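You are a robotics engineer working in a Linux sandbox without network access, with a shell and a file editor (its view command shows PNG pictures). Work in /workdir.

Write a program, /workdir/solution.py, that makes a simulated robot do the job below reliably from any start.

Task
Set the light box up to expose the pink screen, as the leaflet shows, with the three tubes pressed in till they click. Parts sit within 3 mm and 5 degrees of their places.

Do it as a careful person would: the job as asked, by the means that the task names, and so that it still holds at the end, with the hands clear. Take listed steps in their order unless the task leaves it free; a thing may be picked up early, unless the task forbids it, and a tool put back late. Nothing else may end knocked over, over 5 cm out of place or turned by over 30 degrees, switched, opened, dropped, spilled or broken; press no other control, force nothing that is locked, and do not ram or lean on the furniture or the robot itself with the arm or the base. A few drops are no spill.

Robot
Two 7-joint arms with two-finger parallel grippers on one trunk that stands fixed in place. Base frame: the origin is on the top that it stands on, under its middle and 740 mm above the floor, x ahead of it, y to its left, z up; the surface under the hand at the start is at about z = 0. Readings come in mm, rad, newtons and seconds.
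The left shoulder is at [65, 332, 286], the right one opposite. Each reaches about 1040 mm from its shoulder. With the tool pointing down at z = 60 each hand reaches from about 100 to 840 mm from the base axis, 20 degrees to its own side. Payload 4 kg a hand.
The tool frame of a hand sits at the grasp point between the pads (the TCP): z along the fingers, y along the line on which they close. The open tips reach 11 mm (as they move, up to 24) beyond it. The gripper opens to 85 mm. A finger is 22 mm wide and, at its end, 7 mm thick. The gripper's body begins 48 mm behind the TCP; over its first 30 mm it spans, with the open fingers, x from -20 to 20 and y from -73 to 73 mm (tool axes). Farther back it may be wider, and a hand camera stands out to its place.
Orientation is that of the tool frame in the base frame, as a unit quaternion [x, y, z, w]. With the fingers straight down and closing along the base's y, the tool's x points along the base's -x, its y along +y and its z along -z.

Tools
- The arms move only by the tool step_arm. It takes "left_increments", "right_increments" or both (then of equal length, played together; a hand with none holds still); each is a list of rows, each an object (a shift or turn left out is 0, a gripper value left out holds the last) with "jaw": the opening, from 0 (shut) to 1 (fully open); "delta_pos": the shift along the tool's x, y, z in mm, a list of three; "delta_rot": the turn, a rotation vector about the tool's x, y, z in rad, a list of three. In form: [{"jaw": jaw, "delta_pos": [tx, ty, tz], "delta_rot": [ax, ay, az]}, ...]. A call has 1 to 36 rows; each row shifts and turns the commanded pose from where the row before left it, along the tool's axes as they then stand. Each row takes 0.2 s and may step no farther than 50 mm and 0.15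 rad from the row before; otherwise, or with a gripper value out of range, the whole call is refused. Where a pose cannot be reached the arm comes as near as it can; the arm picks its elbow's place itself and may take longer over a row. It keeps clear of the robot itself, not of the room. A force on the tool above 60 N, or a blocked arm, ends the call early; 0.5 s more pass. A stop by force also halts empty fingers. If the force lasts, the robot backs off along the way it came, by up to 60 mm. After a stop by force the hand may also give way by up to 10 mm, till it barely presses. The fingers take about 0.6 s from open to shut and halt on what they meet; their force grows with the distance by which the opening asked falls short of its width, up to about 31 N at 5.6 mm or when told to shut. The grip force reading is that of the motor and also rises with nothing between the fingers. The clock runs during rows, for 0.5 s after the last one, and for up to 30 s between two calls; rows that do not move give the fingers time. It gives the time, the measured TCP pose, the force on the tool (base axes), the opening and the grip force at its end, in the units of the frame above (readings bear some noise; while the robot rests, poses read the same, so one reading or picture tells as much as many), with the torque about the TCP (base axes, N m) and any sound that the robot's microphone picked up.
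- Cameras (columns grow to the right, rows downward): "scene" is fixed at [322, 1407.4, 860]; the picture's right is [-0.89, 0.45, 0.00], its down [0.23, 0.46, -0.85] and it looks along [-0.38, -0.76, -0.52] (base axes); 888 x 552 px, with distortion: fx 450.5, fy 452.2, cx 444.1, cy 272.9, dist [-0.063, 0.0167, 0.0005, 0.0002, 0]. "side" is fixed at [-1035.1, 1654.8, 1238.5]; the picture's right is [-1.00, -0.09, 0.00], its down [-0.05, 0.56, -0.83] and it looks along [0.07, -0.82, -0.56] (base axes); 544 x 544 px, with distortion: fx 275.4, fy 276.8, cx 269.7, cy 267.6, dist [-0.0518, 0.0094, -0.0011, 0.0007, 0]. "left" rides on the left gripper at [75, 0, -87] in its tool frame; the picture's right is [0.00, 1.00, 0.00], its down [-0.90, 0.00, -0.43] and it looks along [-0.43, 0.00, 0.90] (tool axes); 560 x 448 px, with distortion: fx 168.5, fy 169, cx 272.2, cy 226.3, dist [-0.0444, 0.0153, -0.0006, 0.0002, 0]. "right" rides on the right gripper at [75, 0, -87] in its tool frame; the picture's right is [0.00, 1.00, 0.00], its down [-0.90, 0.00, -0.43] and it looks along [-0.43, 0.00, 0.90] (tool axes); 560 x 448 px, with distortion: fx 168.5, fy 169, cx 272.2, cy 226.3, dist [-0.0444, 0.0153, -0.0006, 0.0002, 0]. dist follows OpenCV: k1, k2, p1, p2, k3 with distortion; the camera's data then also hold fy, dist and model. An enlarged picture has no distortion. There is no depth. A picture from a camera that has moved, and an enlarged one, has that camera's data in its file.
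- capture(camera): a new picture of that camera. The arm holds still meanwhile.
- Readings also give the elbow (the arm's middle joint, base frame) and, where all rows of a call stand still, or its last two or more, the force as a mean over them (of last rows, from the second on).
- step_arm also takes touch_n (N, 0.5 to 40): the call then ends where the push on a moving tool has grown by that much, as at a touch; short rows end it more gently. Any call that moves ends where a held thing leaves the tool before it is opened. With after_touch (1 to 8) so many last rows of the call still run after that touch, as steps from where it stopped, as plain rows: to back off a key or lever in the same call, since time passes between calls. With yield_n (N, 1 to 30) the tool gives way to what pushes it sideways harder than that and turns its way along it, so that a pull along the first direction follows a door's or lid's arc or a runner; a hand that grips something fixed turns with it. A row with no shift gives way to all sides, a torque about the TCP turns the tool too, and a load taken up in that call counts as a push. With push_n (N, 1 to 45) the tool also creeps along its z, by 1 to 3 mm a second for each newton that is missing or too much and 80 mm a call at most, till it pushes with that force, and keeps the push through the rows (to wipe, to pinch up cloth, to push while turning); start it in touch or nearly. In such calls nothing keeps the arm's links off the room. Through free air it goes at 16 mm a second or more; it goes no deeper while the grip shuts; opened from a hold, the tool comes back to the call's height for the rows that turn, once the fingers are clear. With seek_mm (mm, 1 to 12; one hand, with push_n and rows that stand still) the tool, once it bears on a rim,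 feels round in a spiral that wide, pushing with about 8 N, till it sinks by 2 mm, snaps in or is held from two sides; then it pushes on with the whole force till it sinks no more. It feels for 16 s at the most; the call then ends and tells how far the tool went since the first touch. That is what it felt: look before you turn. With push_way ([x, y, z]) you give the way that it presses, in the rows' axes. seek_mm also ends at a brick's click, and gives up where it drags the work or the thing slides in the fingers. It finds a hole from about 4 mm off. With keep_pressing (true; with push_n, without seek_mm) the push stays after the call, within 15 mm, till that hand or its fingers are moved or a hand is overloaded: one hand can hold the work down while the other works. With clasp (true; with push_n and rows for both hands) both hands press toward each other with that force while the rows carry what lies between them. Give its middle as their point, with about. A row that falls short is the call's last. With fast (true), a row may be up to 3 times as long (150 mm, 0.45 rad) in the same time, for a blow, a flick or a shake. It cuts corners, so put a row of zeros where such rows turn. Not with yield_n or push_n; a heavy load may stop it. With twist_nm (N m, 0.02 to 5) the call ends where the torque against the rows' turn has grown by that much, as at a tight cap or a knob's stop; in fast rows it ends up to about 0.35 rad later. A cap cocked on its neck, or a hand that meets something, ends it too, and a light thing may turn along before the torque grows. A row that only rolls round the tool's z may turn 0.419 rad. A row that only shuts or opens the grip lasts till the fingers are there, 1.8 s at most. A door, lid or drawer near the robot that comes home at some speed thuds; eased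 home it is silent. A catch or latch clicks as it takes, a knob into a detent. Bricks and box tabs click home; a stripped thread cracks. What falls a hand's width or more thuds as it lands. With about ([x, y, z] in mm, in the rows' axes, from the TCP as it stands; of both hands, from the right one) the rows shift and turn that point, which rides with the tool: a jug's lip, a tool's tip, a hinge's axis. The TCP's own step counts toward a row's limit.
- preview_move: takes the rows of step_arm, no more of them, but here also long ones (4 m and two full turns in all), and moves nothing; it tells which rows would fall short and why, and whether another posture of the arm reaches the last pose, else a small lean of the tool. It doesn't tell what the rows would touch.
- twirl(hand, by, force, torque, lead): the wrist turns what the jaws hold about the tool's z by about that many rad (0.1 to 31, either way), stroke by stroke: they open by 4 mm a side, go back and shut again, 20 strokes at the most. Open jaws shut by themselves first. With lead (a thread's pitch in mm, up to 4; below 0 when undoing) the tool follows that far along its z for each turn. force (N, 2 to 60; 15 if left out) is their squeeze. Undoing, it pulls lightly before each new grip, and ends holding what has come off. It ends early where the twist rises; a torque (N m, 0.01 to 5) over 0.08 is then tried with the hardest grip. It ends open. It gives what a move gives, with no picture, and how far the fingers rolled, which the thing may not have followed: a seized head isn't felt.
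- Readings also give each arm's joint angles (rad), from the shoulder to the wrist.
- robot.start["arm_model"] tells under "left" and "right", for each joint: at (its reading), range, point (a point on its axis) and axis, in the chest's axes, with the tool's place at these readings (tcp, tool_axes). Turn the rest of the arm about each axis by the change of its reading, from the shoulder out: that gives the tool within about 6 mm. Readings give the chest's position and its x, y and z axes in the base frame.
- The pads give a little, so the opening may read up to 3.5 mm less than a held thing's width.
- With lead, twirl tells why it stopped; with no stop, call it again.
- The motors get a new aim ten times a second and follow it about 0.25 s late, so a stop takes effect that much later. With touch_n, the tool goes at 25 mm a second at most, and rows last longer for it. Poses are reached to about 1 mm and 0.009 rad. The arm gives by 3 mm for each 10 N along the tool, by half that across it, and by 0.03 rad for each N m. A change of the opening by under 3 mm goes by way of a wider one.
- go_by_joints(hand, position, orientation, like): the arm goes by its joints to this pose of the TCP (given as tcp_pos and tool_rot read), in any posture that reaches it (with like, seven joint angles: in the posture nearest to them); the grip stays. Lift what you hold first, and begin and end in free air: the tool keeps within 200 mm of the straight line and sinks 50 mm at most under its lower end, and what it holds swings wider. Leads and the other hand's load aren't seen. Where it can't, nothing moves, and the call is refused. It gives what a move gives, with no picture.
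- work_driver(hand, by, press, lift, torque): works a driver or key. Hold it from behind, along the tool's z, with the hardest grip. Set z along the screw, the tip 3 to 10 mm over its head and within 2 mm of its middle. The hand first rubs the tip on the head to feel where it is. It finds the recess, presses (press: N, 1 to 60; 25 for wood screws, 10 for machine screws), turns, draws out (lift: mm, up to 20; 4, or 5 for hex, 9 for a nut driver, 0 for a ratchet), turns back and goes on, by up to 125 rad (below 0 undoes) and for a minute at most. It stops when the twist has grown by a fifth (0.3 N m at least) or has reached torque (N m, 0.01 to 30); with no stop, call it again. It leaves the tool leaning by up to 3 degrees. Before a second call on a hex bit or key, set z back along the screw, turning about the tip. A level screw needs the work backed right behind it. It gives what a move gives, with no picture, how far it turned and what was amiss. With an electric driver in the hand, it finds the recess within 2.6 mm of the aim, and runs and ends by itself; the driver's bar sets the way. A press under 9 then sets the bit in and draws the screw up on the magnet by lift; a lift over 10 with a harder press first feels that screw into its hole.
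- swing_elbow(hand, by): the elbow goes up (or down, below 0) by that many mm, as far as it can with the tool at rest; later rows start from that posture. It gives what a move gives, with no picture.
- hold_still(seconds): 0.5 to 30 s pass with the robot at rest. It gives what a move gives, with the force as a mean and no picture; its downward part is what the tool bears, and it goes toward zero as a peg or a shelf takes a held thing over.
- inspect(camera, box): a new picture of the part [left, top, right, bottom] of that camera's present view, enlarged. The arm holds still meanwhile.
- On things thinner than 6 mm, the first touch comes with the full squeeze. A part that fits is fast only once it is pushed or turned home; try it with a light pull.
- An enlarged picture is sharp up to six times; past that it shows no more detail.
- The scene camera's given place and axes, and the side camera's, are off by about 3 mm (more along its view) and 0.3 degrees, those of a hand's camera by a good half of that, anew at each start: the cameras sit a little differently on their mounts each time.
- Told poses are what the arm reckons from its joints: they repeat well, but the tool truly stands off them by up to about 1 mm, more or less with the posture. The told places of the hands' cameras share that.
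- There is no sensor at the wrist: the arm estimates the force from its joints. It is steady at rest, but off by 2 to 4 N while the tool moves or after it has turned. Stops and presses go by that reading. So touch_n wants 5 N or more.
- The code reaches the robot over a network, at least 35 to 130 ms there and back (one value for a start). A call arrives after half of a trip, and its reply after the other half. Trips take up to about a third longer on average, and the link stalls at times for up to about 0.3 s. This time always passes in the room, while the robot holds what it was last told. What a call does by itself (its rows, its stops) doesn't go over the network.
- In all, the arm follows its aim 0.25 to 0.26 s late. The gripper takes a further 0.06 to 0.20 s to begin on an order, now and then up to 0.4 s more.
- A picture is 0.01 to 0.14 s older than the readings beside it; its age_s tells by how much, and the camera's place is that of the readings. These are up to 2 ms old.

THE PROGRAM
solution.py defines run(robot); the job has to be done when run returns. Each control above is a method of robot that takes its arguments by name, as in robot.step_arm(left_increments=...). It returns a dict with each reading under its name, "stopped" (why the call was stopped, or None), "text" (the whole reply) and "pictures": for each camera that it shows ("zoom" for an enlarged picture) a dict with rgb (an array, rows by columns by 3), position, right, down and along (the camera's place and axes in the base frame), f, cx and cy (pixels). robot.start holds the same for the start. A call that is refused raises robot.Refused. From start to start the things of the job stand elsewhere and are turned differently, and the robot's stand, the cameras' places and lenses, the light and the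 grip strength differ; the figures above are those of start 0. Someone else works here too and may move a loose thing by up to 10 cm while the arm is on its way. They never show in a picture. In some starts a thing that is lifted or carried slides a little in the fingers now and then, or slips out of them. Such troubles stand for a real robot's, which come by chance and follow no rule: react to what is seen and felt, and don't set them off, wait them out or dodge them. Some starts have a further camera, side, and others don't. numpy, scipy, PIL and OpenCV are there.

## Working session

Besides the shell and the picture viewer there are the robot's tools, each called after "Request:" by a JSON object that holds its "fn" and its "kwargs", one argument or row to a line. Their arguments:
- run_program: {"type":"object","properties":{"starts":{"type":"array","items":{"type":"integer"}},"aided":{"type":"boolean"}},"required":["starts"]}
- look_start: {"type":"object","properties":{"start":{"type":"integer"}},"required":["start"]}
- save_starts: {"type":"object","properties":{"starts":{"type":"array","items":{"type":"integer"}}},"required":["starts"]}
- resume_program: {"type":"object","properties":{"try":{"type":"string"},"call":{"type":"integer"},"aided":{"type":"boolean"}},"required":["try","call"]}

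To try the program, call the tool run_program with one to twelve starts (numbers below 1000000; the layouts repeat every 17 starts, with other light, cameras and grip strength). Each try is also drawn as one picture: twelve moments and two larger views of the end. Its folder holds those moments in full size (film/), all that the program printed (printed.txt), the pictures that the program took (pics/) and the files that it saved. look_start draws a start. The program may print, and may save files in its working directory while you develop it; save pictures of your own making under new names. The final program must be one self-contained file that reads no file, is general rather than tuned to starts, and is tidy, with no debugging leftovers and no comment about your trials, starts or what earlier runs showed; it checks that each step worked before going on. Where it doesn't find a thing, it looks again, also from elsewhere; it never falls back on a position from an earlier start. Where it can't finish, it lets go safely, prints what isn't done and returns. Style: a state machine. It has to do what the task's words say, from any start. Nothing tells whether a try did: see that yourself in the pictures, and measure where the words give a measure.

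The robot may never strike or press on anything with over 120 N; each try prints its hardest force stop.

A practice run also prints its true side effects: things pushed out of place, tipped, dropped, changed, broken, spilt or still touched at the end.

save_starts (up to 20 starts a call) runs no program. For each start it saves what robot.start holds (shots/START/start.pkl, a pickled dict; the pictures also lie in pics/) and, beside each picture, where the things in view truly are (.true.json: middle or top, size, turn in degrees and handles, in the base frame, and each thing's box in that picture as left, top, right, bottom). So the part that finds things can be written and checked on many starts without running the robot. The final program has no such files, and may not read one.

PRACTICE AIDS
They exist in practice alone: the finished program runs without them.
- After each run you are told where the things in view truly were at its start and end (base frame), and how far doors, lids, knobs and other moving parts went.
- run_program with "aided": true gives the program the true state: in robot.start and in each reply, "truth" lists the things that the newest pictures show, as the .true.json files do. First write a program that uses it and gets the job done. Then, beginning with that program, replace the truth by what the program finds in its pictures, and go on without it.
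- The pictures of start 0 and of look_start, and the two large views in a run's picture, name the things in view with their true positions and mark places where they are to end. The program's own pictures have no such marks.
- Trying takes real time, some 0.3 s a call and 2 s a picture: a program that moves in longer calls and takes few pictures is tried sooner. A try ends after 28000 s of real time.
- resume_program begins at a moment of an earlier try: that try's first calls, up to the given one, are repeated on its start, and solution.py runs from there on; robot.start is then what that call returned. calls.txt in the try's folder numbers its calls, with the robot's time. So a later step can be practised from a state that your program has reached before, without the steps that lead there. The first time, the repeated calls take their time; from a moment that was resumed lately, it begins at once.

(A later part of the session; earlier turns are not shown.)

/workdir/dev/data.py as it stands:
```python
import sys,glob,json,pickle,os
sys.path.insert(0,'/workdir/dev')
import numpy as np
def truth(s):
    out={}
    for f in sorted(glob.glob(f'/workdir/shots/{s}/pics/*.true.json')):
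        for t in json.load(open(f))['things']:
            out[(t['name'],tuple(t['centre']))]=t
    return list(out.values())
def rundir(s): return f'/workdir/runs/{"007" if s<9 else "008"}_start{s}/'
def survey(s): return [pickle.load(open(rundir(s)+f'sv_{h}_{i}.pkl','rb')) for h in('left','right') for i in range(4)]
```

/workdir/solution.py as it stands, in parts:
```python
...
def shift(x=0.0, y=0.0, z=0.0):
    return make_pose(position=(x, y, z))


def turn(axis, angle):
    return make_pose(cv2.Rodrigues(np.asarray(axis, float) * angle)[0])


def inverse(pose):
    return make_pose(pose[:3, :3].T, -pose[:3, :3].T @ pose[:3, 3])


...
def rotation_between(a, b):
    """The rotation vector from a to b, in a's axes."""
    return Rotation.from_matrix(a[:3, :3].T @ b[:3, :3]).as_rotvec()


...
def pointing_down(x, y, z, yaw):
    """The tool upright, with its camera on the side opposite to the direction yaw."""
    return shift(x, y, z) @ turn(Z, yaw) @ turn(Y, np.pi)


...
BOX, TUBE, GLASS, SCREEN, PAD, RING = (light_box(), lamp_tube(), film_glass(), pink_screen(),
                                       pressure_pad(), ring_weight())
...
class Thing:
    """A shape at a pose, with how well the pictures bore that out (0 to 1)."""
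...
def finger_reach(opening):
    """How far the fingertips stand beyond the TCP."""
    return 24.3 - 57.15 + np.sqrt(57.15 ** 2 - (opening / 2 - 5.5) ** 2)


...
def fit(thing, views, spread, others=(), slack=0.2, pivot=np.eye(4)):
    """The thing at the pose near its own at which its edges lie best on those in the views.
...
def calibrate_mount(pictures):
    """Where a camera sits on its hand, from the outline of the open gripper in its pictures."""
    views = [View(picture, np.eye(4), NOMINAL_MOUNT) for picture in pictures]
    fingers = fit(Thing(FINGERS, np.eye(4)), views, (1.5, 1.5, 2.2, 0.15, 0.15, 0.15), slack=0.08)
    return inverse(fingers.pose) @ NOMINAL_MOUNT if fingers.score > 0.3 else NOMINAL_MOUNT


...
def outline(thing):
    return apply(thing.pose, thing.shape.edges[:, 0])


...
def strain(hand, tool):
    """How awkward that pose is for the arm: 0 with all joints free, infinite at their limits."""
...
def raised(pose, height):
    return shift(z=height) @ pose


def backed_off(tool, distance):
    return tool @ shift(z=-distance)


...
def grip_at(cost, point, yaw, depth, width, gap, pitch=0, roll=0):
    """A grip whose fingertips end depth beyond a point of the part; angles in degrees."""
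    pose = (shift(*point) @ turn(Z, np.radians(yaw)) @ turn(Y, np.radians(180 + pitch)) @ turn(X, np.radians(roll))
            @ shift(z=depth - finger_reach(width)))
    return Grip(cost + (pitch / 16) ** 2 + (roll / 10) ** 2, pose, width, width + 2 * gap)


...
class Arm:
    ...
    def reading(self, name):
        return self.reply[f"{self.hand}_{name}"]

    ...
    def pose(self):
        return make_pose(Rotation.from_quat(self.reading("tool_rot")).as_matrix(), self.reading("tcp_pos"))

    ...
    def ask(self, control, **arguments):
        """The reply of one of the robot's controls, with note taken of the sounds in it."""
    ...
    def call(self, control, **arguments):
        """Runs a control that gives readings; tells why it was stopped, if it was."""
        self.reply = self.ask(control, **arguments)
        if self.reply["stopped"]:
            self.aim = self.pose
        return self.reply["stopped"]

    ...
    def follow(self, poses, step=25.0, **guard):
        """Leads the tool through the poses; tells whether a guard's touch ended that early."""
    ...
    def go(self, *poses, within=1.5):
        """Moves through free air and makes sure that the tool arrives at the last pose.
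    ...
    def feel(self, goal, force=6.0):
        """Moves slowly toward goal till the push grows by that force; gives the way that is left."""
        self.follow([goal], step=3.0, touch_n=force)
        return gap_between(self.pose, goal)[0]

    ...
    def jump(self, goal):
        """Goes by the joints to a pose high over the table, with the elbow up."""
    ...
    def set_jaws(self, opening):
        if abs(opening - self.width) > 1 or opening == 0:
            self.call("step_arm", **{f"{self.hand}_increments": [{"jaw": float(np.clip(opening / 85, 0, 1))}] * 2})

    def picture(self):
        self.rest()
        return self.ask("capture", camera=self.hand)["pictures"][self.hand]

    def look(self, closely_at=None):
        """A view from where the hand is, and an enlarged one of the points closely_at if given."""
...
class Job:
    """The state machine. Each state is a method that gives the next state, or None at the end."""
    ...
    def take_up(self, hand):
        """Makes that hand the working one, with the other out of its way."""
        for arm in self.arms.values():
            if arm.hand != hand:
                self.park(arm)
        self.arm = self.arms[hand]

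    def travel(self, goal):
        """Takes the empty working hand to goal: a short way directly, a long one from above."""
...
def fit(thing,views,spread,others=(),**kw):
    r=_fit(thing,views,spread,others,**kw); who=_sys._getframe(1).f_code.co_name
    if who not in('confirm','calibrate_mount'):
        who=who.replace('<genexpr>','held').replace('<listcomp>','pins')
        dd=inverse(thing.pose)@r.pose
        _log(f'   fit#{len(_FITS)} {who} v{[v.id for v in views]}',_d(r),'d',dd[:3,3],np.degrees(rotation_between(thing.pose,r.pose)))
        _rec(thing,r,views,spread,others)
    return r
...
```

```bash
cd /workdir; cat src/p1_geometry.py src/p2_shapes.py
```

```text
"""Sets up the light box: tubes, film glass, pink screen, pressure pad and ring weights.

Lengths are in mm, angles in rad unless a name says degrees, poses are 4 x 4 matrices
in the robot's base frame. A part's own frame lies in the middle of its underside with
x along its length; a tube's lies in its centre.
"""
import itertools
import re
from collections import namedtuple
from functools import cached_property, lru_cache, partial

import cv2
import numpy as np
from scipy.ndimage import gaussian_filter1d
from scipy.spatial.transform import Rotation

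X, Y, Z = np.eye(3)
HANDS = ("left", "right")


class Trouble(Exception):
    """A step did not go as planned."""


# ---------------------------------------------------------------- poses

def make_pose(rotation=np.eye(3), position=(0, 0, 0)):
    pose = np.eye(4)
    pose[:3, :3], pose[:3, 3] = rotation, position
    return pose


def shift(x=0.0, y=0.0, z=0.0):
    return make_pose(position=(x, y, z))


def turn(axis, angle):
    return make_pose(cv2.Rodrigues(np.asarray(axis, float) * angle)[0])


def inverse(pose):
    return make_pose(pose[:3, :3].T, -pose[:3, :3].T @ pose[:3, 3])


def apply(pose, points):
    return np.asarray(points, float) @ pose[:3, :3].T + pose[:3, 3]


def unit(vectors):
    return vectors / np.maximum(np.linalg.norm(vectors, axis=-1, keepdims=True), 1e-9)


def yaw_of(pose):
    return np.arctan2(pose[1, 0], pose[0, 0])


def tilt_of(pose):
    return np.arccos(np.clip(pose[2, 2], -1, 1))


def rotation_between(a, b):
    """The rotation vector from a to b, in a's axes."""
    return Rotation.from_matrix(a[:3, :3].T @ b[:3, :3]).as_rotvec()


def gap_between(a, b):
    """How far two poses differ: (mm, rad)."""
    return np.linalg.norm(a[:3, 3] - b[:3, 3]), np.linalg.norm(rotation_between(a, b))


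def blend(a, b, share):
    pose = a @ turn(rotation_between(a, b), share)
    pose[:3, 3] = a[:3, 3] + share * (b[:3, 3] - a[:3, 3])
    return pose


def pointing_down(x, y, z, yaw):
    """The tool upright, with its camera on the side opposite to the direction yaw."""
    return shift(x, y, z) @ turn(Z, yaw) @ turn(Y, np.pi)


# ---------------------------------------------------------------- shapes

def grid(*ranges, step):
    """Points that fill a block given by its (low, high) ranges."""
    axes = [np.linspace(low, high, int(np.ceil((high - low) / step)) + 1) for low, high in ranges]
    return np.stack(np.meshgrid(*axes), -1).reshape(-1, 3)


def mirrored(points):
    """The points with their mirror images in x and y."""
    return np.concatenate([np.asarray(points, float) * (a, b, 1) for a in (1, -1) for b in (1, -1)])


class Shape:
    """A thing's solids, the edges that show in pictures and its spots of known colour."""

    def __init__(self, name, top=0.0, turns=(0,)):
        self.name = name
        self.top = top                        # height of the face by which it is found
        self.turns = np.radians(turns)        # the yaws that are tried in a search
        self.blocks, self.panes, self.rods, self.spots = [], [], [], []
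        self.edges = np.empty((0, 3, 3))      # point, tangent, way to the darker side if known

    def block(self, x, y, z, clear=False):
        (self.panes if clear else self.blocks).append(np.sort(np.array([x, y, z], float)))

    def frame(self, outer, inner, z):
        for side in (1, -1):
            self.block((side * inner[0], side * outer[0]), (-outer[1], outer[1]), z)
            self.block((-outer[0], outer[0]), (side * inner[1], side * outer[1]), z)

    def rod(self, centre, axis, radius, length):
        self.rods.append((np.array(centre, float), axis, radius, length / 2))

    def line(self, start, end, darker=(0, 0, 0), step=7.0):
        start, end = np.array(start, float), np.array(end, float)
        count = max(4, int(np.linalg.norm(end - start) / step))
        rows = [(start + share * (end - start), unit(end - start), darker)
                for share in (np.arange(count) + 0.5) / count]
        self.edges = np.concatenate([self.edges, rows])

    def rectangle(self, half, z, dark_inside=0, step=7.0):
        x, y = half
        for side in (1, -1):
            self.line((2 - x, side * y, z), (x - 2, side * y, z), -side * dark_inside * Y, step)
            self.line((side * x, 2 - y, z), (side * x, y - 2, z), -side * dark_inside * X, step)

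    def circle(self, centre, axis, radius, count, dark_inside=0):
        angles = (np.arange(count)[:, None] + 0.5) * 2 * np.pi / count
        out = np.cos(angles) * Y + np.sin(angles) * np.cross(axis, Y)
        rows = np.stack([centre + radius * out, np.cross(axis, out), -dark_inside * out], 1)
        self.edges = np.concatenate([self.edges, rows])

    def spot(self, colour, points, wanted=True):
        self.spots.append((colour, np.array(points, float), wanted))

    @property
    def colours(self):
        return sorted({colour for colour, _, _ in self.spots})

    @cached_property
    def bounds(self):
        ends = [np.stack([centre - size, centre + size], 1) for centre, axis, radius, half in self.rods
                for size in [axis * half + (1 - axis) * radius]]
        ends = np.array(ends + self.blocks + self.panes or [np.zeros((3, 2))])
        return np.stack([ends[:, :, 0].min(0), ends[:, :, 1].max(0)], 1)

    @cached_property
    def skin(self):
        """Points all over the thing, for tests of clearance."""
        points = [grid(*block, step=12) for block in self.blocks + self.panes]
        for centre, axis, radius, half in self.rods:
            round_it = [apply(turn(axis, k * np.pi / 6), radius * Y) for k in range(12)] + [np.zeros(3)]
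            points += [centre + along * axis + round_it
                       for along in np.linspace(-half, half, int(half / 3) + 2)]
        return np.concatenate(points)

    @cached_property
    def filling(self):
        """Points that densely fill the thing, as far up as a fallen part may lie."""
        points = grid(*self.bounds.clip(max=[[np.inf], [np.inf], [100]]), step=2.5)
        return points[self.distance(points) < 0.3]

    @cached_property
    def middle(self):
        return self.filling.mean(0)

    @cached_property
    def supports(self):
        """Few points, spread evenly over the thing, on which it may come to lie."""
        chosen, gaps = [self.skin[0]], np.inf
        while len(chosen) < 160 and np.max(gaps) > 7:
            gaps = np.minimum(gaps, np.linalg.norm(self.skin - chosen[-1], axis=1))
            chosen.append(self.skin[gaps.argmax()])
        return np.array(chosen)

    def distance(self, points, opaque_only=False):
        """How far points in the thing's frame lie outside it at least; below 0 inside."""
        def outside(block, p):
            gaps = np.maximum(block[:, 0] - p, p - block[:, 1])
            return np.maximum(np.maximum(gaps[:, 0], gaps[:, 1]), gaps[:, 2])

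        result = outside(self.bounds, points)
        near = result < (0 if opaque_only else 60)
        if near.any():
            p = points[near]
            gaps = [outside(block, p) for block in self.blocks + ([] if opaque_only else self.panes)]
            for centre, axis, radius, half in self.rods:
                along = (p - centre) @ axis
                across = np.sqrt(np.abs(((p - centre) ** 2).sum(1) - along ** 2))
                gaps.append(np.maximum(np.abs(along) - half, across - radius))
            result[near] = np.min(gaps, 0)
        return result

    def edges_from(self, eye):
        """The edges together with the outlines of the round solids as seen from eye."""
        rows = [self.edges]
        for centre, axis, radius, half in self.rods:
            toward = (eye - centre) * (1 - axis)
            share = radius / max(np.linalg.norm(toward), radius)
            toward = unit(toward)
            for side in (1, -1):
                out = share * toward + side * np.sqrt(1 - share ** 2) * np.cross(axis, toward)
                rows.append([(centre + radius * out + along * axis, axis, np.zeros(3))
                             for along in np.linspace(2 - half, half - 2, int(half / 2.5) + 1)])
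        return np.concatenate(rows)


BOARD_TOP, RIM, PIN_TOP, PIN_X, PIN_Y = 9.0, 52.0, 65.0, 108.0, 40.0
CLIP_ROWS, CLIP_HEIGHT = (0.0, 44.0, -44.0), 30.0
PANE_TOP, MESH_TOP, PAD_TOP, PEG_X, PEG_TOP = 5.0, 1.0, 28.0, 38.0, 68.0
HALF_TURN, FULL_TURN = np.arange(0, 180, 4), np.arange(0, 360, 4)


def light_box():
    shape = Shape("light box", RIM, HALF_TURN)
    shape.frame((120, 85), (96.6, 73.6), (0, RIM - 0.4))
    shape.rectangle((120, 85), RIM - 0.4)
    shape.rectangle((96.8, 73.8), RIM - 0.4)
    shape.rectangle((120, 85), 0.5, dark_inside=1)
    for side in (1, -1):
        shape.rod((side * PIN_X, PIN_Y, (RIM + PIN_TOP - 1) / 2), Z, 3.9, PIN_TOP - 1 - RIM)
        shape.circle((side * PIN_X, PIN_Y, PIN_TOP - 1), Z, 3.7, 8)
        for row in CLIP_ROWS:
            shape.block((side * 73, side * 85), (row - 11, row + 11), (0, 43))
            for jaw in (1, -1):
                shape.block((side * 57, side * 69), (row + jaw * 9, row + jaw * 14), (0, 39))
    rim = mirrored([(108, y, RIM) for y in (10, 25, 60, 75)] + [(x, 79, RIM) for x in (15, 45, 75)])
    shape.spot("grey", rim)
    shape.spot("light", rim, wanted=False)
    shape.spot("grey", mirrored([(x, 22, RIM - 10) for x in (10, 30, 50)]))
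    return shape


def lamp_tube():
    shape = Shape("tube", 0, HALF_TURN)
    shape.rod((0, 0, 0), X, 7.5, 108)
    for side in (1, -1):
        shape.rod((side * 62.7, 0, 0), X, 8, 17.6)
        shape.circle((side * 53.8, 0, 0), X, 7.9, 16)
        shape.circle((side * 71.6, 0, 0), X, 7.9, 16)
    for y, z in ((0, 8), (4, 7), (-4, 7)):
        shape.spot("purple", [(x, y, z) for x in range(-48, 49, 8)])
    shape.spot("purple", mirrored([(x, 15, 0) for x in (10, 25, 40)]), wanted=False)
    shape.spot("purple", mirrored([(x, 1, 8) for x in (64, 68)]), wanted=False)
    return shape


def film_glass():
    shape = Shape("film glass", 16, HALF_TURN)
    shape.frame((120, 85), (96, 73), (0, 16))
    shape.block((-96, 96), (-73, 73), (0, PANE_TOP), clear=True)
    shape.rectangle((120, 84.8), 16)
    shape.rectangle((95.9, 73), 16)
    shape.rectangle((120, 85), 0, step=14)
    for side in (1, -1):
        shape.circle((side * PIN_X, PIN_Y, 16), Z, 4.5, 12, dark_inside=1)
    bars = mirrored([(108, y, 16) for y in (10, 25, 60, 75)] + [(x, 79, 16) for x in (15, 45, 75)])
    shape.spot("grey", bars)
    shape.spot("dark", [(side * PIN_X, PIN_Y, 16) for side in (1, -1)])
    shape.spot("dark", [(side * PIN_X, -PIN_Y, 16) for side in (1, -1)], wanted=False)
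    return shape


def pink_screen():
    shape = Shape("screen", 24, HALF_TURN)
    shape.frame((94.5, 71.5), (74.5, 51.5), (0, 24))
    shape.block((-74.5, 74.5), (-51.5, 51.5), (0, MESH_TOP))
    shape.rectangle((94.5, 71.5), 24)
    shape.rectangle((74.8, 51.8), 24)
    shape.rectangle((94.5, 71.5), 1, step=14)
    shape.rectangle((74.5, 51.5), MESH_TOP + 0.7, step=14)
    shape.spot("pink", mirrored([(x, y, MESH_TOP) for x in (10, 30, 50) for y in (10, 28)]))
    shape.spot("wood", mirrored([(85, y, 24) for y in (15, 45)] + [(x, 62, 24) for x in (20, 60)]))
    return shape


def pressure_pad():
    shape = Shape("pad", PAD_TOP, HALF_TURN)
    shape.block((-72.6, 72.6), (-49.6, 49.6), (2, 20))
    shape.block((-70, 70), (-47, 47), (0, PAD_TOP))
    shape.rectangle((70, 47), PAD_TOP, step=5)
    shape.rectangle((72.6, 49.6), 2, dark_inside=1, step=10)
    for side in (1, -1):
        shape.rod((side * PEG_X, 0, (PAD_TOP + PEG_TOP - 1) / 2), Z, 7.7, PEG_TOP - 1 - PAD_TOP)
        shape.circle((side * PEG_X, 0, PEG_TOP - 1), Z, 7.8, 16)
    shape.spot("wood", mirrored([(x, y, PAD_TOP) for x in (10, 35, 60) for y in (20, 38)]))
    shape.spot("dim", mirrored([(73, y, 12) for y in (10, 25, 40)] + [(x, 50, 12) for x in (15, 35, 55)]))
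    return shape


def ring_weight():
    shape = Shape("ring", 28)
    shape.rod((0, 0, 14), Z, 21, 28)
    shape.circle((0, 0, 28), Z, 21, 32)
    shape.circle((0, 0, 28), Z, 8.6, 20, dark_inside=1)
    shape.circle((0, 0, 0), Z, 21, 24)
    shape.circle((0, 0, 0), Z, 8.6, 12, dark_inside=1)
    face = mirrored([(14, 4, 28), (10.5, 10.5, 28), (4, 14, 28)])
    shape.spot("grey", face)
    shape.spot("dark", mirrored([(2.5, 2.5, 28)]))
    shape.spot("dark", face, wanted=False)
    return shape


def board(half, cradles=()):
    shape = Shape("board", BOARD_TOP, np.arange(-110, -69, 2))
    shape.block((-half[0], half[0]), (-half[1], half[1]), (0, BOARD_TOP))
    shape.rectangle(half, BOARD_TOP, dark_inside=1, step=12)
    for x, y in cradles:
        shape.block((x - 3, x + 3), (y - 11.5, y + 11.5), (9, 12))
        for side in (1, -1):
            shape.block((x - 3, x + 3), (y + side * 8.5, y + side * 11.5), (9, 23))
    along_y, along_x = np.arange(10, half[1], 20), np.arange(10, half[0], 20)
    for inset, wanted in ((8, True), (-8, False)):
        shape.spot("brown", mirrored([(half[0] - inset, y, 9) for y in along_y]
                                     + [(x, half[1] - inset, 9) for x in along_x]), wanted)
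    return shape


def leaflet():
    shape = Shape("leaflet", 10, np.arange(-110, -69, 2))
    foot, rise = -96, np.array([0, 186, 265])
    for share in np.linspace(0, 1, 15)[:-1]:
        shape.block((-210, 210), (foot + share * rise[1], -foot), (0, share * rise[2] + 20))
    shape.line((-208, foot, 1), (208, foot, 1), -Y, step=12)
    for side in (1, -1):
        shape.line((side * 210, foot, 0), (side * 210, foot, 0) + 0.8 * rise, step=12)
    shape.spot("paper", [(x, foot, 0) + 0.04 * rise for x in range(-200, 201, 20)])
    shape.spot("paper", [(x, foot - 12, 0) for x in range(-200, 201, 20)], wanted=False)
    shape.spot("paper", [(x, foot, 0) + 0.04 * rise for x in (-235, -225, 225, 235)], wanted=False)
    return shape


def open_fingers():
    """The outline of the fully open gripper in the tool frame."""
    shape = Shape("fingers")
    outline = [((-10.97, 42.92, 3.27), (-10.98, 42.9, -22.24), Y), ((4.95, 42.44, 10.09), (-5.05, 42.52, 10.24), Y),
               ((17.01, 28.46, -50.61), (17.14, 21.21, -59.12), Y), ((11.87, 73.96, -43.56), (12.06, 70.71, -67.64), -Y),
               ((-12.23, 62.24, -42.86), (-12.4, 59.09, -67.52), Y), ((16.81, 36.24, -59.86), (16.8, 28.54, -68.91), -Y),
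               ((9.92, 6.61, -48.73), (9.73, 12.12, -48.33), -Z), ((8.52, 32.81, -68.47), (8.23, 35.18, -71.45), -Y)]
    for start, end, darker in outline:
        for flip in (np.array([1, 1, 1]), np.array([1, -1, 1])):
            shape.line(start * flip, end * flip, darker * flip, np.linalg.norm(np.subtract(end, start)) / 8.5)
    return shape


def robot_stand():
    """The arms' columns and the mast between them."""
    shape = Shape("stand")
    shape.rod((0, 0, 45), Z, 46, 90)
    shape.block((-250, 25), (-35, 35), (90, 800))
    for side in (1, -1):
        shape.rod((60, side * 330, 170), Z, 48, 340)
    return shape


BOX, TUBE, GLASS, SCREEN, PAD, RING = (light_box(), lamp_tube(), film_glass(), pink_screen(),
                                       pressure_pad(), ring_weight())
TUBE_BOARD = board((130, 155), [(x, y) for x in (-60, 60) for y in (-51.5, -93.5, -135.5)])
PAD_BOARD = board((125, 155))
LEAFLET, FINGERS, STAND = leaflet(), open_fingers(), robot_stand()


class Thing:
    """A shape at a pose, with how well the pictures bore that out (0 to 1)."""

    def __init__(self, shape, pose, score=1.0):
        self.shape, self.pose, self.score = shape, pose, score

    @property
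    def position(self):
        return self.pose[:3, 3]

    def distance(self, points, opaque_only=False):
        return self.shape.distance(apply(inverse(self.pose), points), opaque_only)


def finger_reach(opening):
    """How far the fingertips stand beyond the TCP."""
    return 24.3 - 57.15 + np.sqrt(57.15 ** 2 - (opening / 2 - 5.5) ** 2)


def gripper_blocks(opening):
    """The fingers, their links and the palm as blocks in the tool frame."""
    w, tip = opening / 2, finger_reach(opening)
    inner = max(w / 2, min(w, 7))
    finger = [((-11, 11), (w, w + 7), (tip - 38, tip)),
              ((-8, 8), (w + 7, w + 13), (tip - 40, tip - 6.5)),
              ((-15, 15), (w, w + 27), (tip - 48, tip - 39)),
              ((-19, 19), (inner, min(w + 42, 75)), (tip - 62, tip - 48)),
              ((-19, 19), (inner, 66 + w / 4.7), (-88, tip - 62))]
    other = [(x, (-y[1], -y[0]), z) for x, y, z in finger]
    return finger + other + [((-19, 19), (-42, 42), (-93, -46))]
```

```bash
cd /workdir; python - <<'E'
import json
t=json.load(open('shots/9/pics/000_scene.true.json')) if __import__('os').path.exists('shots/9/pics/000_scene.true.json') else None
import glob; print(glob.glob('shots/9/*')); print(glob.glob('shots/9/pics/*'))
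print(str(t)[:900])
E
cat dev/lib.py; cat src/p3_vision.py
```

```text
['shots/9/start.pkl', 'shots/9/pics']
['shots/9/pics/000_scene.png', 'shots/9/pics/000_left.json', 'shots/9/pics/000_left.png', 'shots/9/pics/000_side.true.json', 'shots/9/pics/000_scene.json', 'shots/9/pics/000_scene.true.json', 'shots/9/pics/000_right.true.json', 'shots/9/pics/000_right.png', 'shots/9/pics/000_left.true.json', 'shots/9/pics/000_side.json', 'shots/9/pics/000_right.json', 'shots/9/pics/000_side.png']
{'time_s': 0.0, 'things': [{'name': 'framed film glass', 'centre': [460.0, 535.0, 17.0], 'size': [240.0, 170.0, 16.0], 'yaw': -164.0, 'tilt': 1, 'foot_top_z': [5.0, 28.0], 'box': [125, 335, 219, 394]}, {'name': 'coated screen', 'centre': [443.0, -100.0, 21.0], 'size': [189.0, 143.0, 24.0], 'yaw': -89.0, 'tilt': 0, 'foot_top_z': [9.0, 33.0], 'box': [161, 252, 201, 285]}, {'name': 'pressure pad', 'centre': [238.0, -67.0, 43.0], 'size': [146.0, 100.0, 68.0], 'yaw': 11.0, 'tilt': 0, 'foot_top_z': [9.0, 77.0], 'box': [215, 248, 259, 275]}, {'name': 'ring weight', 'centre': [89.0, -84.0, 14.0], 'size': [42.0, 42.0, 28.0], 'yaw': 174.0, 'tilt': 0, 'foot_top_z': [0.0, 28.0], 'box': [270, 253, 276, 264]}, {'name': 'ring weight', 'centre': [297.0, -216.0, 23.0], 'size': [42.0, 42.0, 28.0], 'yaw': 60.0, 'tilt': 0, 'foot_top_z': [9.0, 37.0], 'box': [214, 244, 226, 255]}, {'name': 'lamp tube', 'centr
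import sys,glob,pickle,time
sys.path.insert(0,'/workdir/dev')
from data import *
for _f in sorted(glob.glob('/workdir/src/p*.py')): exec(compile(open(_f).read(),_f,'exec'))
NAMES={'light box':BOX,'lamp tube':TUBE,'framed film glass':GLASS,'coated screen':SCREEN,'pressure pad':PAD,'ring weight':RING,'tube board':TUBE_BOARD,'pad board':PAD_BOARD,'light box leaflet':LEAFLET}
def toolof(p):
    h=p['hand']; st=p['state']
    return make_pose(Rotation.from_quat(st[h+'_tool_rot']).as_matrix(),st[h+'_tcp_pos'])
def survey_views(s):
    ps=survey(s); M={h:calibrate_mount([p for p in ps if p['hand']==h]) for h in HANDS}
    return [View(p,toolof(p),M[p['hand']],p['state'][p['hand']+'_width']) for p in ps],M
def true_things(T):
    out=[]
    for t in T:
        sh=NAMES.get(t['name'])
        if sh is None: continue
        c=np.array(t['centre'],float)
        if sh is not TUBE: c[2]-=np.ceil(t['size'][2]/2)
        th=Thing(sh,shift(*c)@turn(Z,np.radians(t['yaw']))); th.t=t; out.append(th)
    return out
def draw(view,things,others=(),scale=2,img=None):
    im=cv2.resize(view.rgb[:,:,::-1],None,fx=scale,fy=scale,interpolation=cv2.INTER_CUBIC) if img is None else img
    for th in things:
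        e=th.shape.edges_from(apply(inverse(th.pose),view.eye)); P=apply(th.pose,e[:,0]); ok=view.shows(P,[*things,*others])
        for u in view.pixels(P[ok]): cv2.circle(im,tuple(np.rint(((u+0.5)*scale-0.5)*16).astype(int).tolist()),14,(0,255,0),-1,cv2.LINE_AA,4)
    return im
def desc(th): return f'{th.shape.name} {th.position.round(1)} yaw {np.degrees(yaw_of(th.pose)):.1f} tilt {np.degrees(tilt_of(th.pose)):.1f} sc {th.score:.2f}'
def closeups(s,key,run='009'):
    d=f'/workdir/runs/{run}_start{s}/'
    allw=[pickle.load(open(f,'rb')) for f in sorted(glob.glob(d+'cl_*.pkl'))]
    M={h:calibrate_mount([p for p in allw if p['hand']==h][:8]) for h in HANDS}
    ps=[pickle.load(open(f,'rb')) for f in sorted(glob.glob(d+f'clz_{key}_*.pkl'))+sorted(glob.glob(f'/workdir/runs/010_start{s}/clz_{key}_*.pkl'))]
    return [View(p,toolof(p),M[p['hand']],85) for p in ps]
def detect_all(views):
    SP={BOX:(3,3,1.5,0.5,0.5,2),TUBE:(3,3,4,0,4,3),GLASS:(3,3,4,1.5,1.5,2),SCREEN:(3,3,4,2,2,2),PAD:(3,3,4,3,3,3),RING:(3,3,4,10,10,0),TUBE_BOARD:(4,4,.5,.1,.1,2),PAD_BOARD:(4,4,.5,.1,.1,2),LEAFLET:(8,8,.5,.1,.1,2)}
    return SP
def world(s):
    f=f'/tmp/world{s}.pkl'
    if not os.path.exists(f):
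        views,M=survey_views(s); SP=detect_all(views); out=[]
        for t in true_things(truth(s)):
            k=confirm(t,views,SP[t.shape]); p=k.pose
            if t.shape is TUBE: p=rolled_upright(p); p[2,3]=max(p[2,3],8)
            else:
                if t.t['tilt']==0: p=t.pose
            out.append((t.t['name'],p))
        pickle.dump(out,open(f,'wb'))
    return [Thing(NAMES[n],p) for n,p in pickle.load(open(f,'rb'))]+[Thing(STAND,np.eye(4))]


# ---------------------------------------------------------------- pictures

NOMINAL_MOUNT = make_pose(np.array([[0, 1, 0], [-0.9025, 0, -0.4307], [-0.4307, 0, 0.9025]]).T, (75.1, 0, -87.5))
RAY_STEPS = np.array([1.5, 3, 5, 8, 11, 15, 19, 24, 30, 37, 45, 54, 64, 75, 87, 100])


def ramp(values, low, high):
    return np.clip((values - low) / (high - low), 0, 1)


def sample(image, pixels):
    """The image's values at pixel positions of any array shape."""
    flat = pixels.reshape(len(pixels), -1, 2).astype(np.float32)
    values = cv2.remap(image, flat, None, cv2.INTER_LINEAR, borderMode=cv2.BORDER_REPLICATE)
    return values.reshape(pixels.shape[:-1] + image.shape[2:])


class View:
    """A hand camera's picture, with the camera's pose and what the gripper hides."""
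    MASK_SCALE, MASK_MIDDLE = 170, 320

    def __init__(self, picture, tool, mount, opening=None):
        self.pose = tool @ mount
        self.eye = self.pose[:3, 3]
        self.rgb = picture["rgb"]
        self.tones = 16 * np.sqrt(self.rgb.astype(np.float32))
        self.focus = np.array([picture["f"], picture.get("fy", picture["f"])])
        self.middle = np.array([picture["cx"], picture["cy"]])
        self.dist = np.zeros(5) if picture.get("dist") is None else picture["dist"]
        self.hidden = np.zeros((2 * self.MASK_MIDDLE,) * 2, np.uint8)
        for block in [] if opening is None else gripper_blocks(opening):
            corners = apply(inverse(mount), list(itertools.product(*block)))
            outline = self.MASK_MIDDLE + self.MASK_SCALE * corners[:, :2] / corners[:, 2:]
            cv2.fillConvexPoly(self.hidden, cv2.convexHull(np.rint(outline).astype(np.int32)), 1)
        self.hidden = cv2.dilate(self.hidden, np.ones((5, 5), np.uint8))

    def slopes(self, points):
        local = apply(inverse(self.pose), points)
        return np.clip(local[..., :2] / np.maximum(local[..., 2:], 1.0), -5, 5)

    def pixels(self, points):
        x, y = np.moveaxis(self.slopes(points), -1, 0)
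        k1, k2, p1, p2, k3 = self.dist
        r2 = x * x + y * y
        bend = 1 + r2 * (k1 + r2 * (k2 + r2 * k3))
        bent = np.stack([x * bend + 2 * p1 * x * y + p2 * (r2 + 2 * x * x),
                         y * bend + 2 * p2 * x * y + p1 * (r2 + 2 * y * y)], -1)
        return self.middle + self.focus * bent

    def shows(self, points, things=()):
        """Which points lie in the picture and behind neither the gripper nor these things."""
        pixels = self.pixels(points)
        shown = ((pixels > 3) & (pixels < np.array(self.rgb.shape[1::-1]) - 4)).all(-1)
        cells = (self.MASK_MIDDLE + self.MASK_SCALE * self.slopes(points)).astype(int).clip(0, len(self.hidden) - 1)
        shown &= self.hidden[cells[..., 1], cells[..., 0]] == 0
        for thing in things:
            if shown.any():
                rays = points[shown, None] + unit(self.eye - points[shown])[:, None] * RAY_STEPS[:, None]
                gaps = thing.distance(rays.reshape(-1, 3), opaque_only=True)
                shown[shown] = gaps.reshape(len(rays), -1).min(1) > -0.2
        return shown

    @cached_property
    def colours(self):
        """For each named colour, how much each pixel has of it, judged against the table's wood."""
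        logs = np.log(cv2.GaussianBlur(self.rgb.astype(np.float32), (0, 0), 0.7) + 4)
        tints = np.dstack([logs[..., 0] - logs[..., 1], logs[..., 2] - logs[..., 1], logs.mean(2)])
        wood = tints[(abs(tints[..., 0] - 0.2) < 0.15) & (abs(tints[..., 1] + 0.33) < 0.15)]
        wood = np.median(wood[wood[:, 2] >= np.median(wood[:, 2])], 0) if len(wood) > 500 else (0.19, -0.33, 4.95)
        red, blue, light = np.moveaxis((tints - wood).astype(np.float32), 2, 0)
        neutral = ramp(blue, 0.08, 0.18) * ramp(blue, 0.55, 0.45) * ramp(red, 0.05, -0.04) * ramp(red, -0.35, -0.28)
        return {"grey": neutral,
                "paper": neutral * ramp(light, -0.35, -0.1),
                "purple": ramp(blue, 0.45, 0.65) * ramp(red, 0.32, 0.24) * ramp(red, -0.2, -0.1),
                "pink": ramp(blue, 0.3, 0.45) * ramp(red, 0.12, 0.28),
                "wood": ramp(abs(blue + 0.03), 0.2, 0.12) * ramp(abs(red - 0.03), 0.15, 0.1) * ramp(light, -0.6, -0.3),
                "brown": ramp(red - blue - light / 3, 0.1, 0.22) * ramp(red, 0.3, 0.2) * ramp(red, 0.0, 0.04),
                "dim": 0.2 + 0.8 * ramp(light, -0.2, -0.8),
                "dark": ramp(light, -0.7, -1.2),
                "light": ramp(light, -0.2, 0.0)}


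# ---------------------------------------------------------------- fitting shapes to pictures

def edge_matches(view, thing, others, reach, keep=4):
    """The steps in the picture within reach (mm) of each of the thing's visible edge points.

    Gives, a row for each: the point, the way across its edge, the steps' offsets that way,
    their strengths, and the width of a pixel there.
    """
    eye = apply(inverse(thing.pose), view.eye)
    edges = thing.shape.edges_from(eye)
    across = np.cross(edges[:, 1], unit(edges[:, 0] - eye))
    usable = (np.linalg.norm(across, axis=1) > 0.3) & view.shows(apply(thing.pose, edges[:, 0]), [thing, *others])
    if not usable.any():
        return np.empty((0, 3)), np.empty((0, 3)), np.empty((0, keep)), np.empty((0, keep)), np.empty(0)
    points, tangents, darker = np.moveaxis(edges[usable], 1, 0)
    across = unit(across[usable])
    pixels, ahead, aside = (view.pixels(apply(thing.pose, points + 0.1 * way)) for way in (0, tangents, across))
    along = unit(ahead - pixels)
    normal = along[:, ::-1] * (1, -1)
    scale = ((aside - pixels) * normal).sum(1) / 0.1
    normal, scale = normal * np.sign(scale)[:, None], np.abs(scale)
    span = int(np.clip(reach * np.median(scale), 3, 45)) + 3
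    steps = np.arange(-span, span + 0.1, 0.5)
    strips = (pixels[:, None, None] + normal[:, None, None] * steps[:, None, None]
              + along[:, None, None] * np.array([-1.5, 0, 1.5])[:, None])
    slope = 2 * gaussian_filter1d(sample(view.tones, strips).mean(2), 1.5, axis=1, order=1)
    brightening = slope.mean(2)
    size = np.sqrt(brightening ** 2 + 4 * ((slope - brightening[..., None]) ** 2).mean(2))
    size *= brightening * np.sign((darker * across).sum(1))[:, None] <= 0
    before, at, after = size[:, 3:-5], size[:, 4:-4], size[:, 5:-3]
    peaks = np.where((at > before) & (at >= after), at, 0)
    offsets = steps[4:-4] + 0.25 * (before - after) / np.minimum(before - 2 * at + after, -1e-6)
    best = np.argsort(-peaks, 1)[:, :keep]
    peaks, offsets = (np.take_along_axis(values, best, 1) for values in (peaks, offsets))
    return points, across, offsets.clip(-span, span) / scale[:, None], peaks ** 2 / (peaks ** 2 + 4.0 ** 2), 1 / scale


def fit(thing, views, spread, others=(), slack=0.2, pivot=np.eye(4)):
    """The thing at the pose near its own at which its edges lie best on those in the views.

    spread holds the expected errors of the pose (3 in mm, 3 in degrees) along and about the axes
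    of pivot, a frame given in the thing's own; slack (mm) is how far the views may disagree.
    The score is the share of edge points found.
    """
    spread = np.r_[spread[:3], np.radians(spread[3:])] + 1e-4
    lever = np.abs(apply(inverse(pivot), thing.shape.edges[:, 0])).max()
    reach = 2 * np.hypot(spread[:3].max(), 0.7 * lever * spread[3:].max())
    pose, score = thing.pose, 0.0
    for reach, tries in ((reach, 40), (reach / 3, 8), (0, 1)):
        found = [edge_matches(view, Thing(thing.shape, pose), others, reach + 2 * slack) for view in views]
        points, across, offsets, strength, pixel = (np.concatenate(parts) for parts in zip(*found))
        if len(points) < 15:
            return Thing(thing.shape, thing.pose, 0.0)
        across = across @ pivot[:3, :3]
        motion = np.hstack([across, np.cross(apply(inverse(pivot), points), across)])
        now, first = pose @ pivot, thing.pose @ pivot
        drift = np.r_[apply(inverse(now), first[:3, 3]), rotation_between(now, first)]
        changes = np.random.default_rng(0).normal(size=(tries, 6)) * spread * (1 if tries > 8 else 0.3)
        changes[0] = 0
        noise = np.hypot(0.5 * pixel, slack)
        for blur in reach / 5 * 0.7 ** np.arange(10):
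            width = np.hypot(noise, blur)
            misses = offsets - (changes @ motion.T)[..., None]
            likely = strength * np.exp(-0.5 * (misses / width[:, None]) ** 2)
            weights = 0.25 * likely / (likely.sum(2, keepdims=True) + 0.15) / noise[:, None] ** 2
            normal = (motion.T * weights.sum(2)[:, None]) @ motion + np.diag(spread ** -2)
            pull = (weights * offsets).sum(2) @ motion + drift / spread ** 2
            changes = np.linalg.solve(normal, pull[..., None])[..., 0]
        merit = 0.25 * np.log(likely.max(2) + 0.15).sum(1) - 0.5 * (((changes - drift) / spread) ** 2).sum(1)
        best = merit.argmax()
        pose = now @ shift(*changes[best, :3]) @ turn(changes[best, 3:], 1.0) @ inverse(pivot)
        score = likely[best].max(1).mean()
    return Thing(thing.shape, pose, score)


def colour_match(thing, views, others=()):
    """How well the thing's spots have their colours in the views (0 to 1)."""
    shares = []
    for colour, points, wanted in thing.shape.spots:
        points = apply(thing.pose, points)
        values = [sample(view.colours[colour], view.pixels(points[shown])) for view in views
                  for shown in [view.shows(points, [thing, *others])] if shown.any()]
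        share = np.concatenate(values).mean() if values else 0.3
        shares.append(0.1 + 0.9 * (share if wanted else 1 - share))
    return float(np.exp(np.log(shares).mean()))


def calibrate_mount(pictures):
    """Where a camera sits on its hand, from the outline of the open gripper in its pictures."""
    views = [View(picture, np.eye(4), NOMINAL_MOUNT) for picture in pictures]
    fingers = fit(Thing(FINGERS, np.eye(4)), views, (1.5, 1.5, 2.2, 0.15, 0.15, 0.15), slack=0.08)
    return inverse(fingers.pose) @ NOMINAL_MOUNT if fingers.score > 0.3 else NOMINAL_MOUNT


# ---------------------------------------------------------------- searching

CELL = 2.5
TABLE_AREA = ((-60, 760), (-720, 820))


def features(view, points, colours):
    """What the view shows at a grid of points: the edges' doubled directions, and these colours."""
    pixels = view.pixels(points)
    tones = cv2.GaussianBlur(sample(view.tones, pixels), (0, 0), 0.6)
    dx, dy = np.gradient(tones, axis=(0, 1))
    doubled = np.dstack([(dx * dx - dy * dy).mean(2), (2 * dx * dy).mean(2)])
    doubled /= np.linalg.norm(doubled, axis=2, keepdims=True) + 6.0 ** 2
    return np.dstack([doubled] + [sample(view.colours[name], pixels) for name in colours])


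def plan_view(views, area, height, colours):
    """The views' features merged into one map from straight above."""
    xs, ys = (np.arange(low, high, CELL) for low, high in area)
    points = np.stack(np.meshgrid(xs, ys, [height], indexing="ij"), -1)[:, :, 0]
    layers, total = 0, 1e-4
    for view in views:
        weight = (view.shows(points) * unit(view.eye - points)[..., 2].clip(0) ** 6)[..., None]
        layers, total = layers + weight * features(view, points, colours), total + weight
    return cv2.GaussianBlur((layers / total).astype(np.float32), (0, 0), 0.8)


def stencil(shape, yaw):
    """What plan_view holds around the shape when it lies at that yaw."""
    edges = shape.edges_from(1000 * Z)
    edges = edges[(abs(edges[:, 0, 2] - shape.top) < 10) & (abs(edges[:, 1, 2]) < 0.5)]
    angles = 2 * (np.arctan2(edges[:, 1, 1], edges[:, 1, 0]) + yaw)
    marks = [(edges[:, 0], 0, -np.cos(angles) / len(edges)), (edges[:, 0], 1, -np.sin(angles) / len(edges))]
    marks += [(points, 2 + shape.colours.index(colour), (2 if wanted else -2) / len(points) / len(shape.spots))
              for colour, points, wanted in shape.spots]
    half = int(max(np.hypot(*points[:, :2].T).max() for points, _, _ in marks) / CELL) + 2
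    cells = np.zeros((2 + len(shape.colours), 2 * half + 1, 2 * half + 1), np.float32)
    for points, layer, weights in marks:
        rows, columns = np.rint(half + apply(turn(Z, yaw), points)[:, :2] / CELL).astype(int).T
        np.add.at(cells[layer], (rows, columns), weights)
    return cells


def likely_poses(shape, views, area, level, count):
    """The best few poses of the shape, lying flat with its origin at that level."""
    layers = np.moveaxis(plan_view(views, area, level + shape.top, shape.colours), 2, 0).copy()
    match = np.array([sum(cv2.filter2D(layer, -1, cells, borderType=cv2.BORDER_CONSTANT)
                          for layer, cells in zip(layers, stencil(shape, yaw))) for yaw in shape.turns])
    best, poses = match.max(0), []
    for _ in range(count):
        row, column = np.unravel_index(best.argmax(), best.shape)
        yaw = shape.turns[match[:, row, column].argmax()]
        poses.append(shift(area[0][0] + row * CELL, area[1][0] + column * CELL, level) @ turn(Z, yaw))
        cv2.circle(best, (int(column), int(row)), 6 if shape in (TUBE, RING) else 12, -1.0, -1)
    return poses


def outline(thing):
    return apply(thing.pose, thing.shape.edges[:, 0])


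def best_views(thing, views, others, count=3):
    """The views that show the thing most fully and from nearest."""
    points = outline(thing)[::3]
    worth = [view.shows(points, others).mean() / np.linalg.norm(view.eye - thing.position) ** 2 for view in views]
    return [views[i] for i in np.argsort(worth)[::-1][:count] if worth[i] > 0]


def confirm(thing, views, spread, others=()):
    """The thing fitted to the best of the views and scored by its edges and colours."""
    views = best_views(thing, views, others)
    if not views:
        return Thing(thing.shape, thing.pose, 0.0)
    fitted = fit(thing, views, spread, others, slack=0.6 if len(views) > 1 else 0.25)
    shown = min(max(view.shows(points, others).mean() for view in views)
                for points in (outline(fitted), apply(fitted.pose, thing.shape.spots[0][1])))
    fitted.score *= colour_match(fitted, views, others) * ramp(shown, 0, 0.4)
    return fitted
```

```bash
cd /workdir; cat > dev/exp_glass.py <<'E'

# ======== experiment
np.set_printoptions(suppress=True,precision=1,linewidth=200)
def true_glass(arm):
    r=arm.ask('capture',camera=arm.hand); t=r['truth']; t=t['things'] if isinstance(t,dict) else t
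    return next((x for x in t if x['name']=='framed film glass'),None)
def corner(sx,sy,depth,phi=35.0):
    s,c=np.sin(np.radians(phi)),np.cos(np.radians(phi))
    P=np.array([96-11*s,73-11*c]); O=np.array([120,85.]); w=(O-P)@[c,s]; m=P+w/2*np.array([c,s])
    yaw=np.degrees(np.arctan2(sy*s,sx*c))-90
    return [grip_at(0,(sx*m[0],sy*m[1],16),yaw+k,depth,w,8) for k in (0,180)]
def run(robot):
    job=Job(robot); job.take_up('left'); arm=job.arm
    arm.jump(pointing_down(400,400,300,-np.pi/2)); arm.mount=calibrate_mount([arm.picture()])
    for kind,deficit in _TRIALS:
        t=true_glass(arm)
        g=Thing(GLASS,shift(t['centre'][0],t['centre'][1],t['centre'][2]-8)@turn(Z,np.radians(t['yaw'])))
        if kind=='long': gs=[grip_at(0,(0,s*79,16),y,9.7,12,8) for s in (1,-1) for y in (0,180)]
        if kind=='long+': gs=[grip_at(0,(0,s*79,16),y,11,12,8) for s in (1,-1) for y in (0,180)]
        if kind=='short': gs=[grip_at(0,(s*108,0,16),y,9.7,24,8) for s in (1,-1) for y in (90,270)]
        if kind=='corner': gs=[x for sx in (1,-1) for sy in (1,-1) for x in corner(sx,sy,9.7)]
        grip=min(gs,key=lambda k:strain('left',g.pose@k.pose)+np.linalg.norm((g.pose@k.pose)[:2,3]-(440,430))/500)
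        job.travel(backed_off(g.pose@grip.pose,70)); arm.set_jaws(grip.opening)
        g=fit(g,arm.look(outline(g)),(2,2,3,2,2,1.5)); tool=g.pose@grip.pose
        arm.go(backed_off(tool,32),within=0.9); left=arm.feel(tool)
        arm.set_jaws(0 if deficit is None else grip.width-deficit)
        w0,f0=arm.width,arm.reading('grip_force'); low=arm.aim; out=[]
        held=inverse(arm.pose)@g.pose; pivot=inverse(held)@shift(z=finger_reach(arm.width)-6)
        def measure():
            nonlocal held
            k=max((fit(Thing(GLASS,arm.pose@held),v,sp,pivot=pivot) for v in [arm.look()] for sp in ((1,.4,1,1.2,1.5,.3),(3,1,3,5,5,1))),key=lambda k:k.score)
            held=inverse(arm.pose)@k.pose
            out.append(f"w{arm.width} rot{np.degrees(rotation_between(g.pose,k.pose))} sc{k.score:.2f} T{(true_glass(arm) or {}).get('tilt')}")
        try:
            arm.follow([raised(low,30)],step=6); measure()
            if arm.width<grip.width+0.9:
                arm.follow([raised(low,50),shift(-60,0,50)@low]); arm.follow([raised(low,50),raised(low,30)]); arm.call('hold_still',seconds=8); measure()
            arm.feel(low,7)
        except Trouble as e: out.append('LOST')
        print(kind,deficit,f'left {left:.1f} w {w0} F {f0}',' | '.join(out))
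        arm.set_jaws(grip.width+10); arm.follow([raised(arm.aim,24)],step=6); arm.follow([raised(arm.aim,100)])
E
(cat src/p*.py dev/exp_glass.py; echo "_TRIALS=[('corner',None),('short',None),('long+',None),('corner',4),('corner',3),('short',4),('long',None)]") > solution.py
```

```text
(no output)
```

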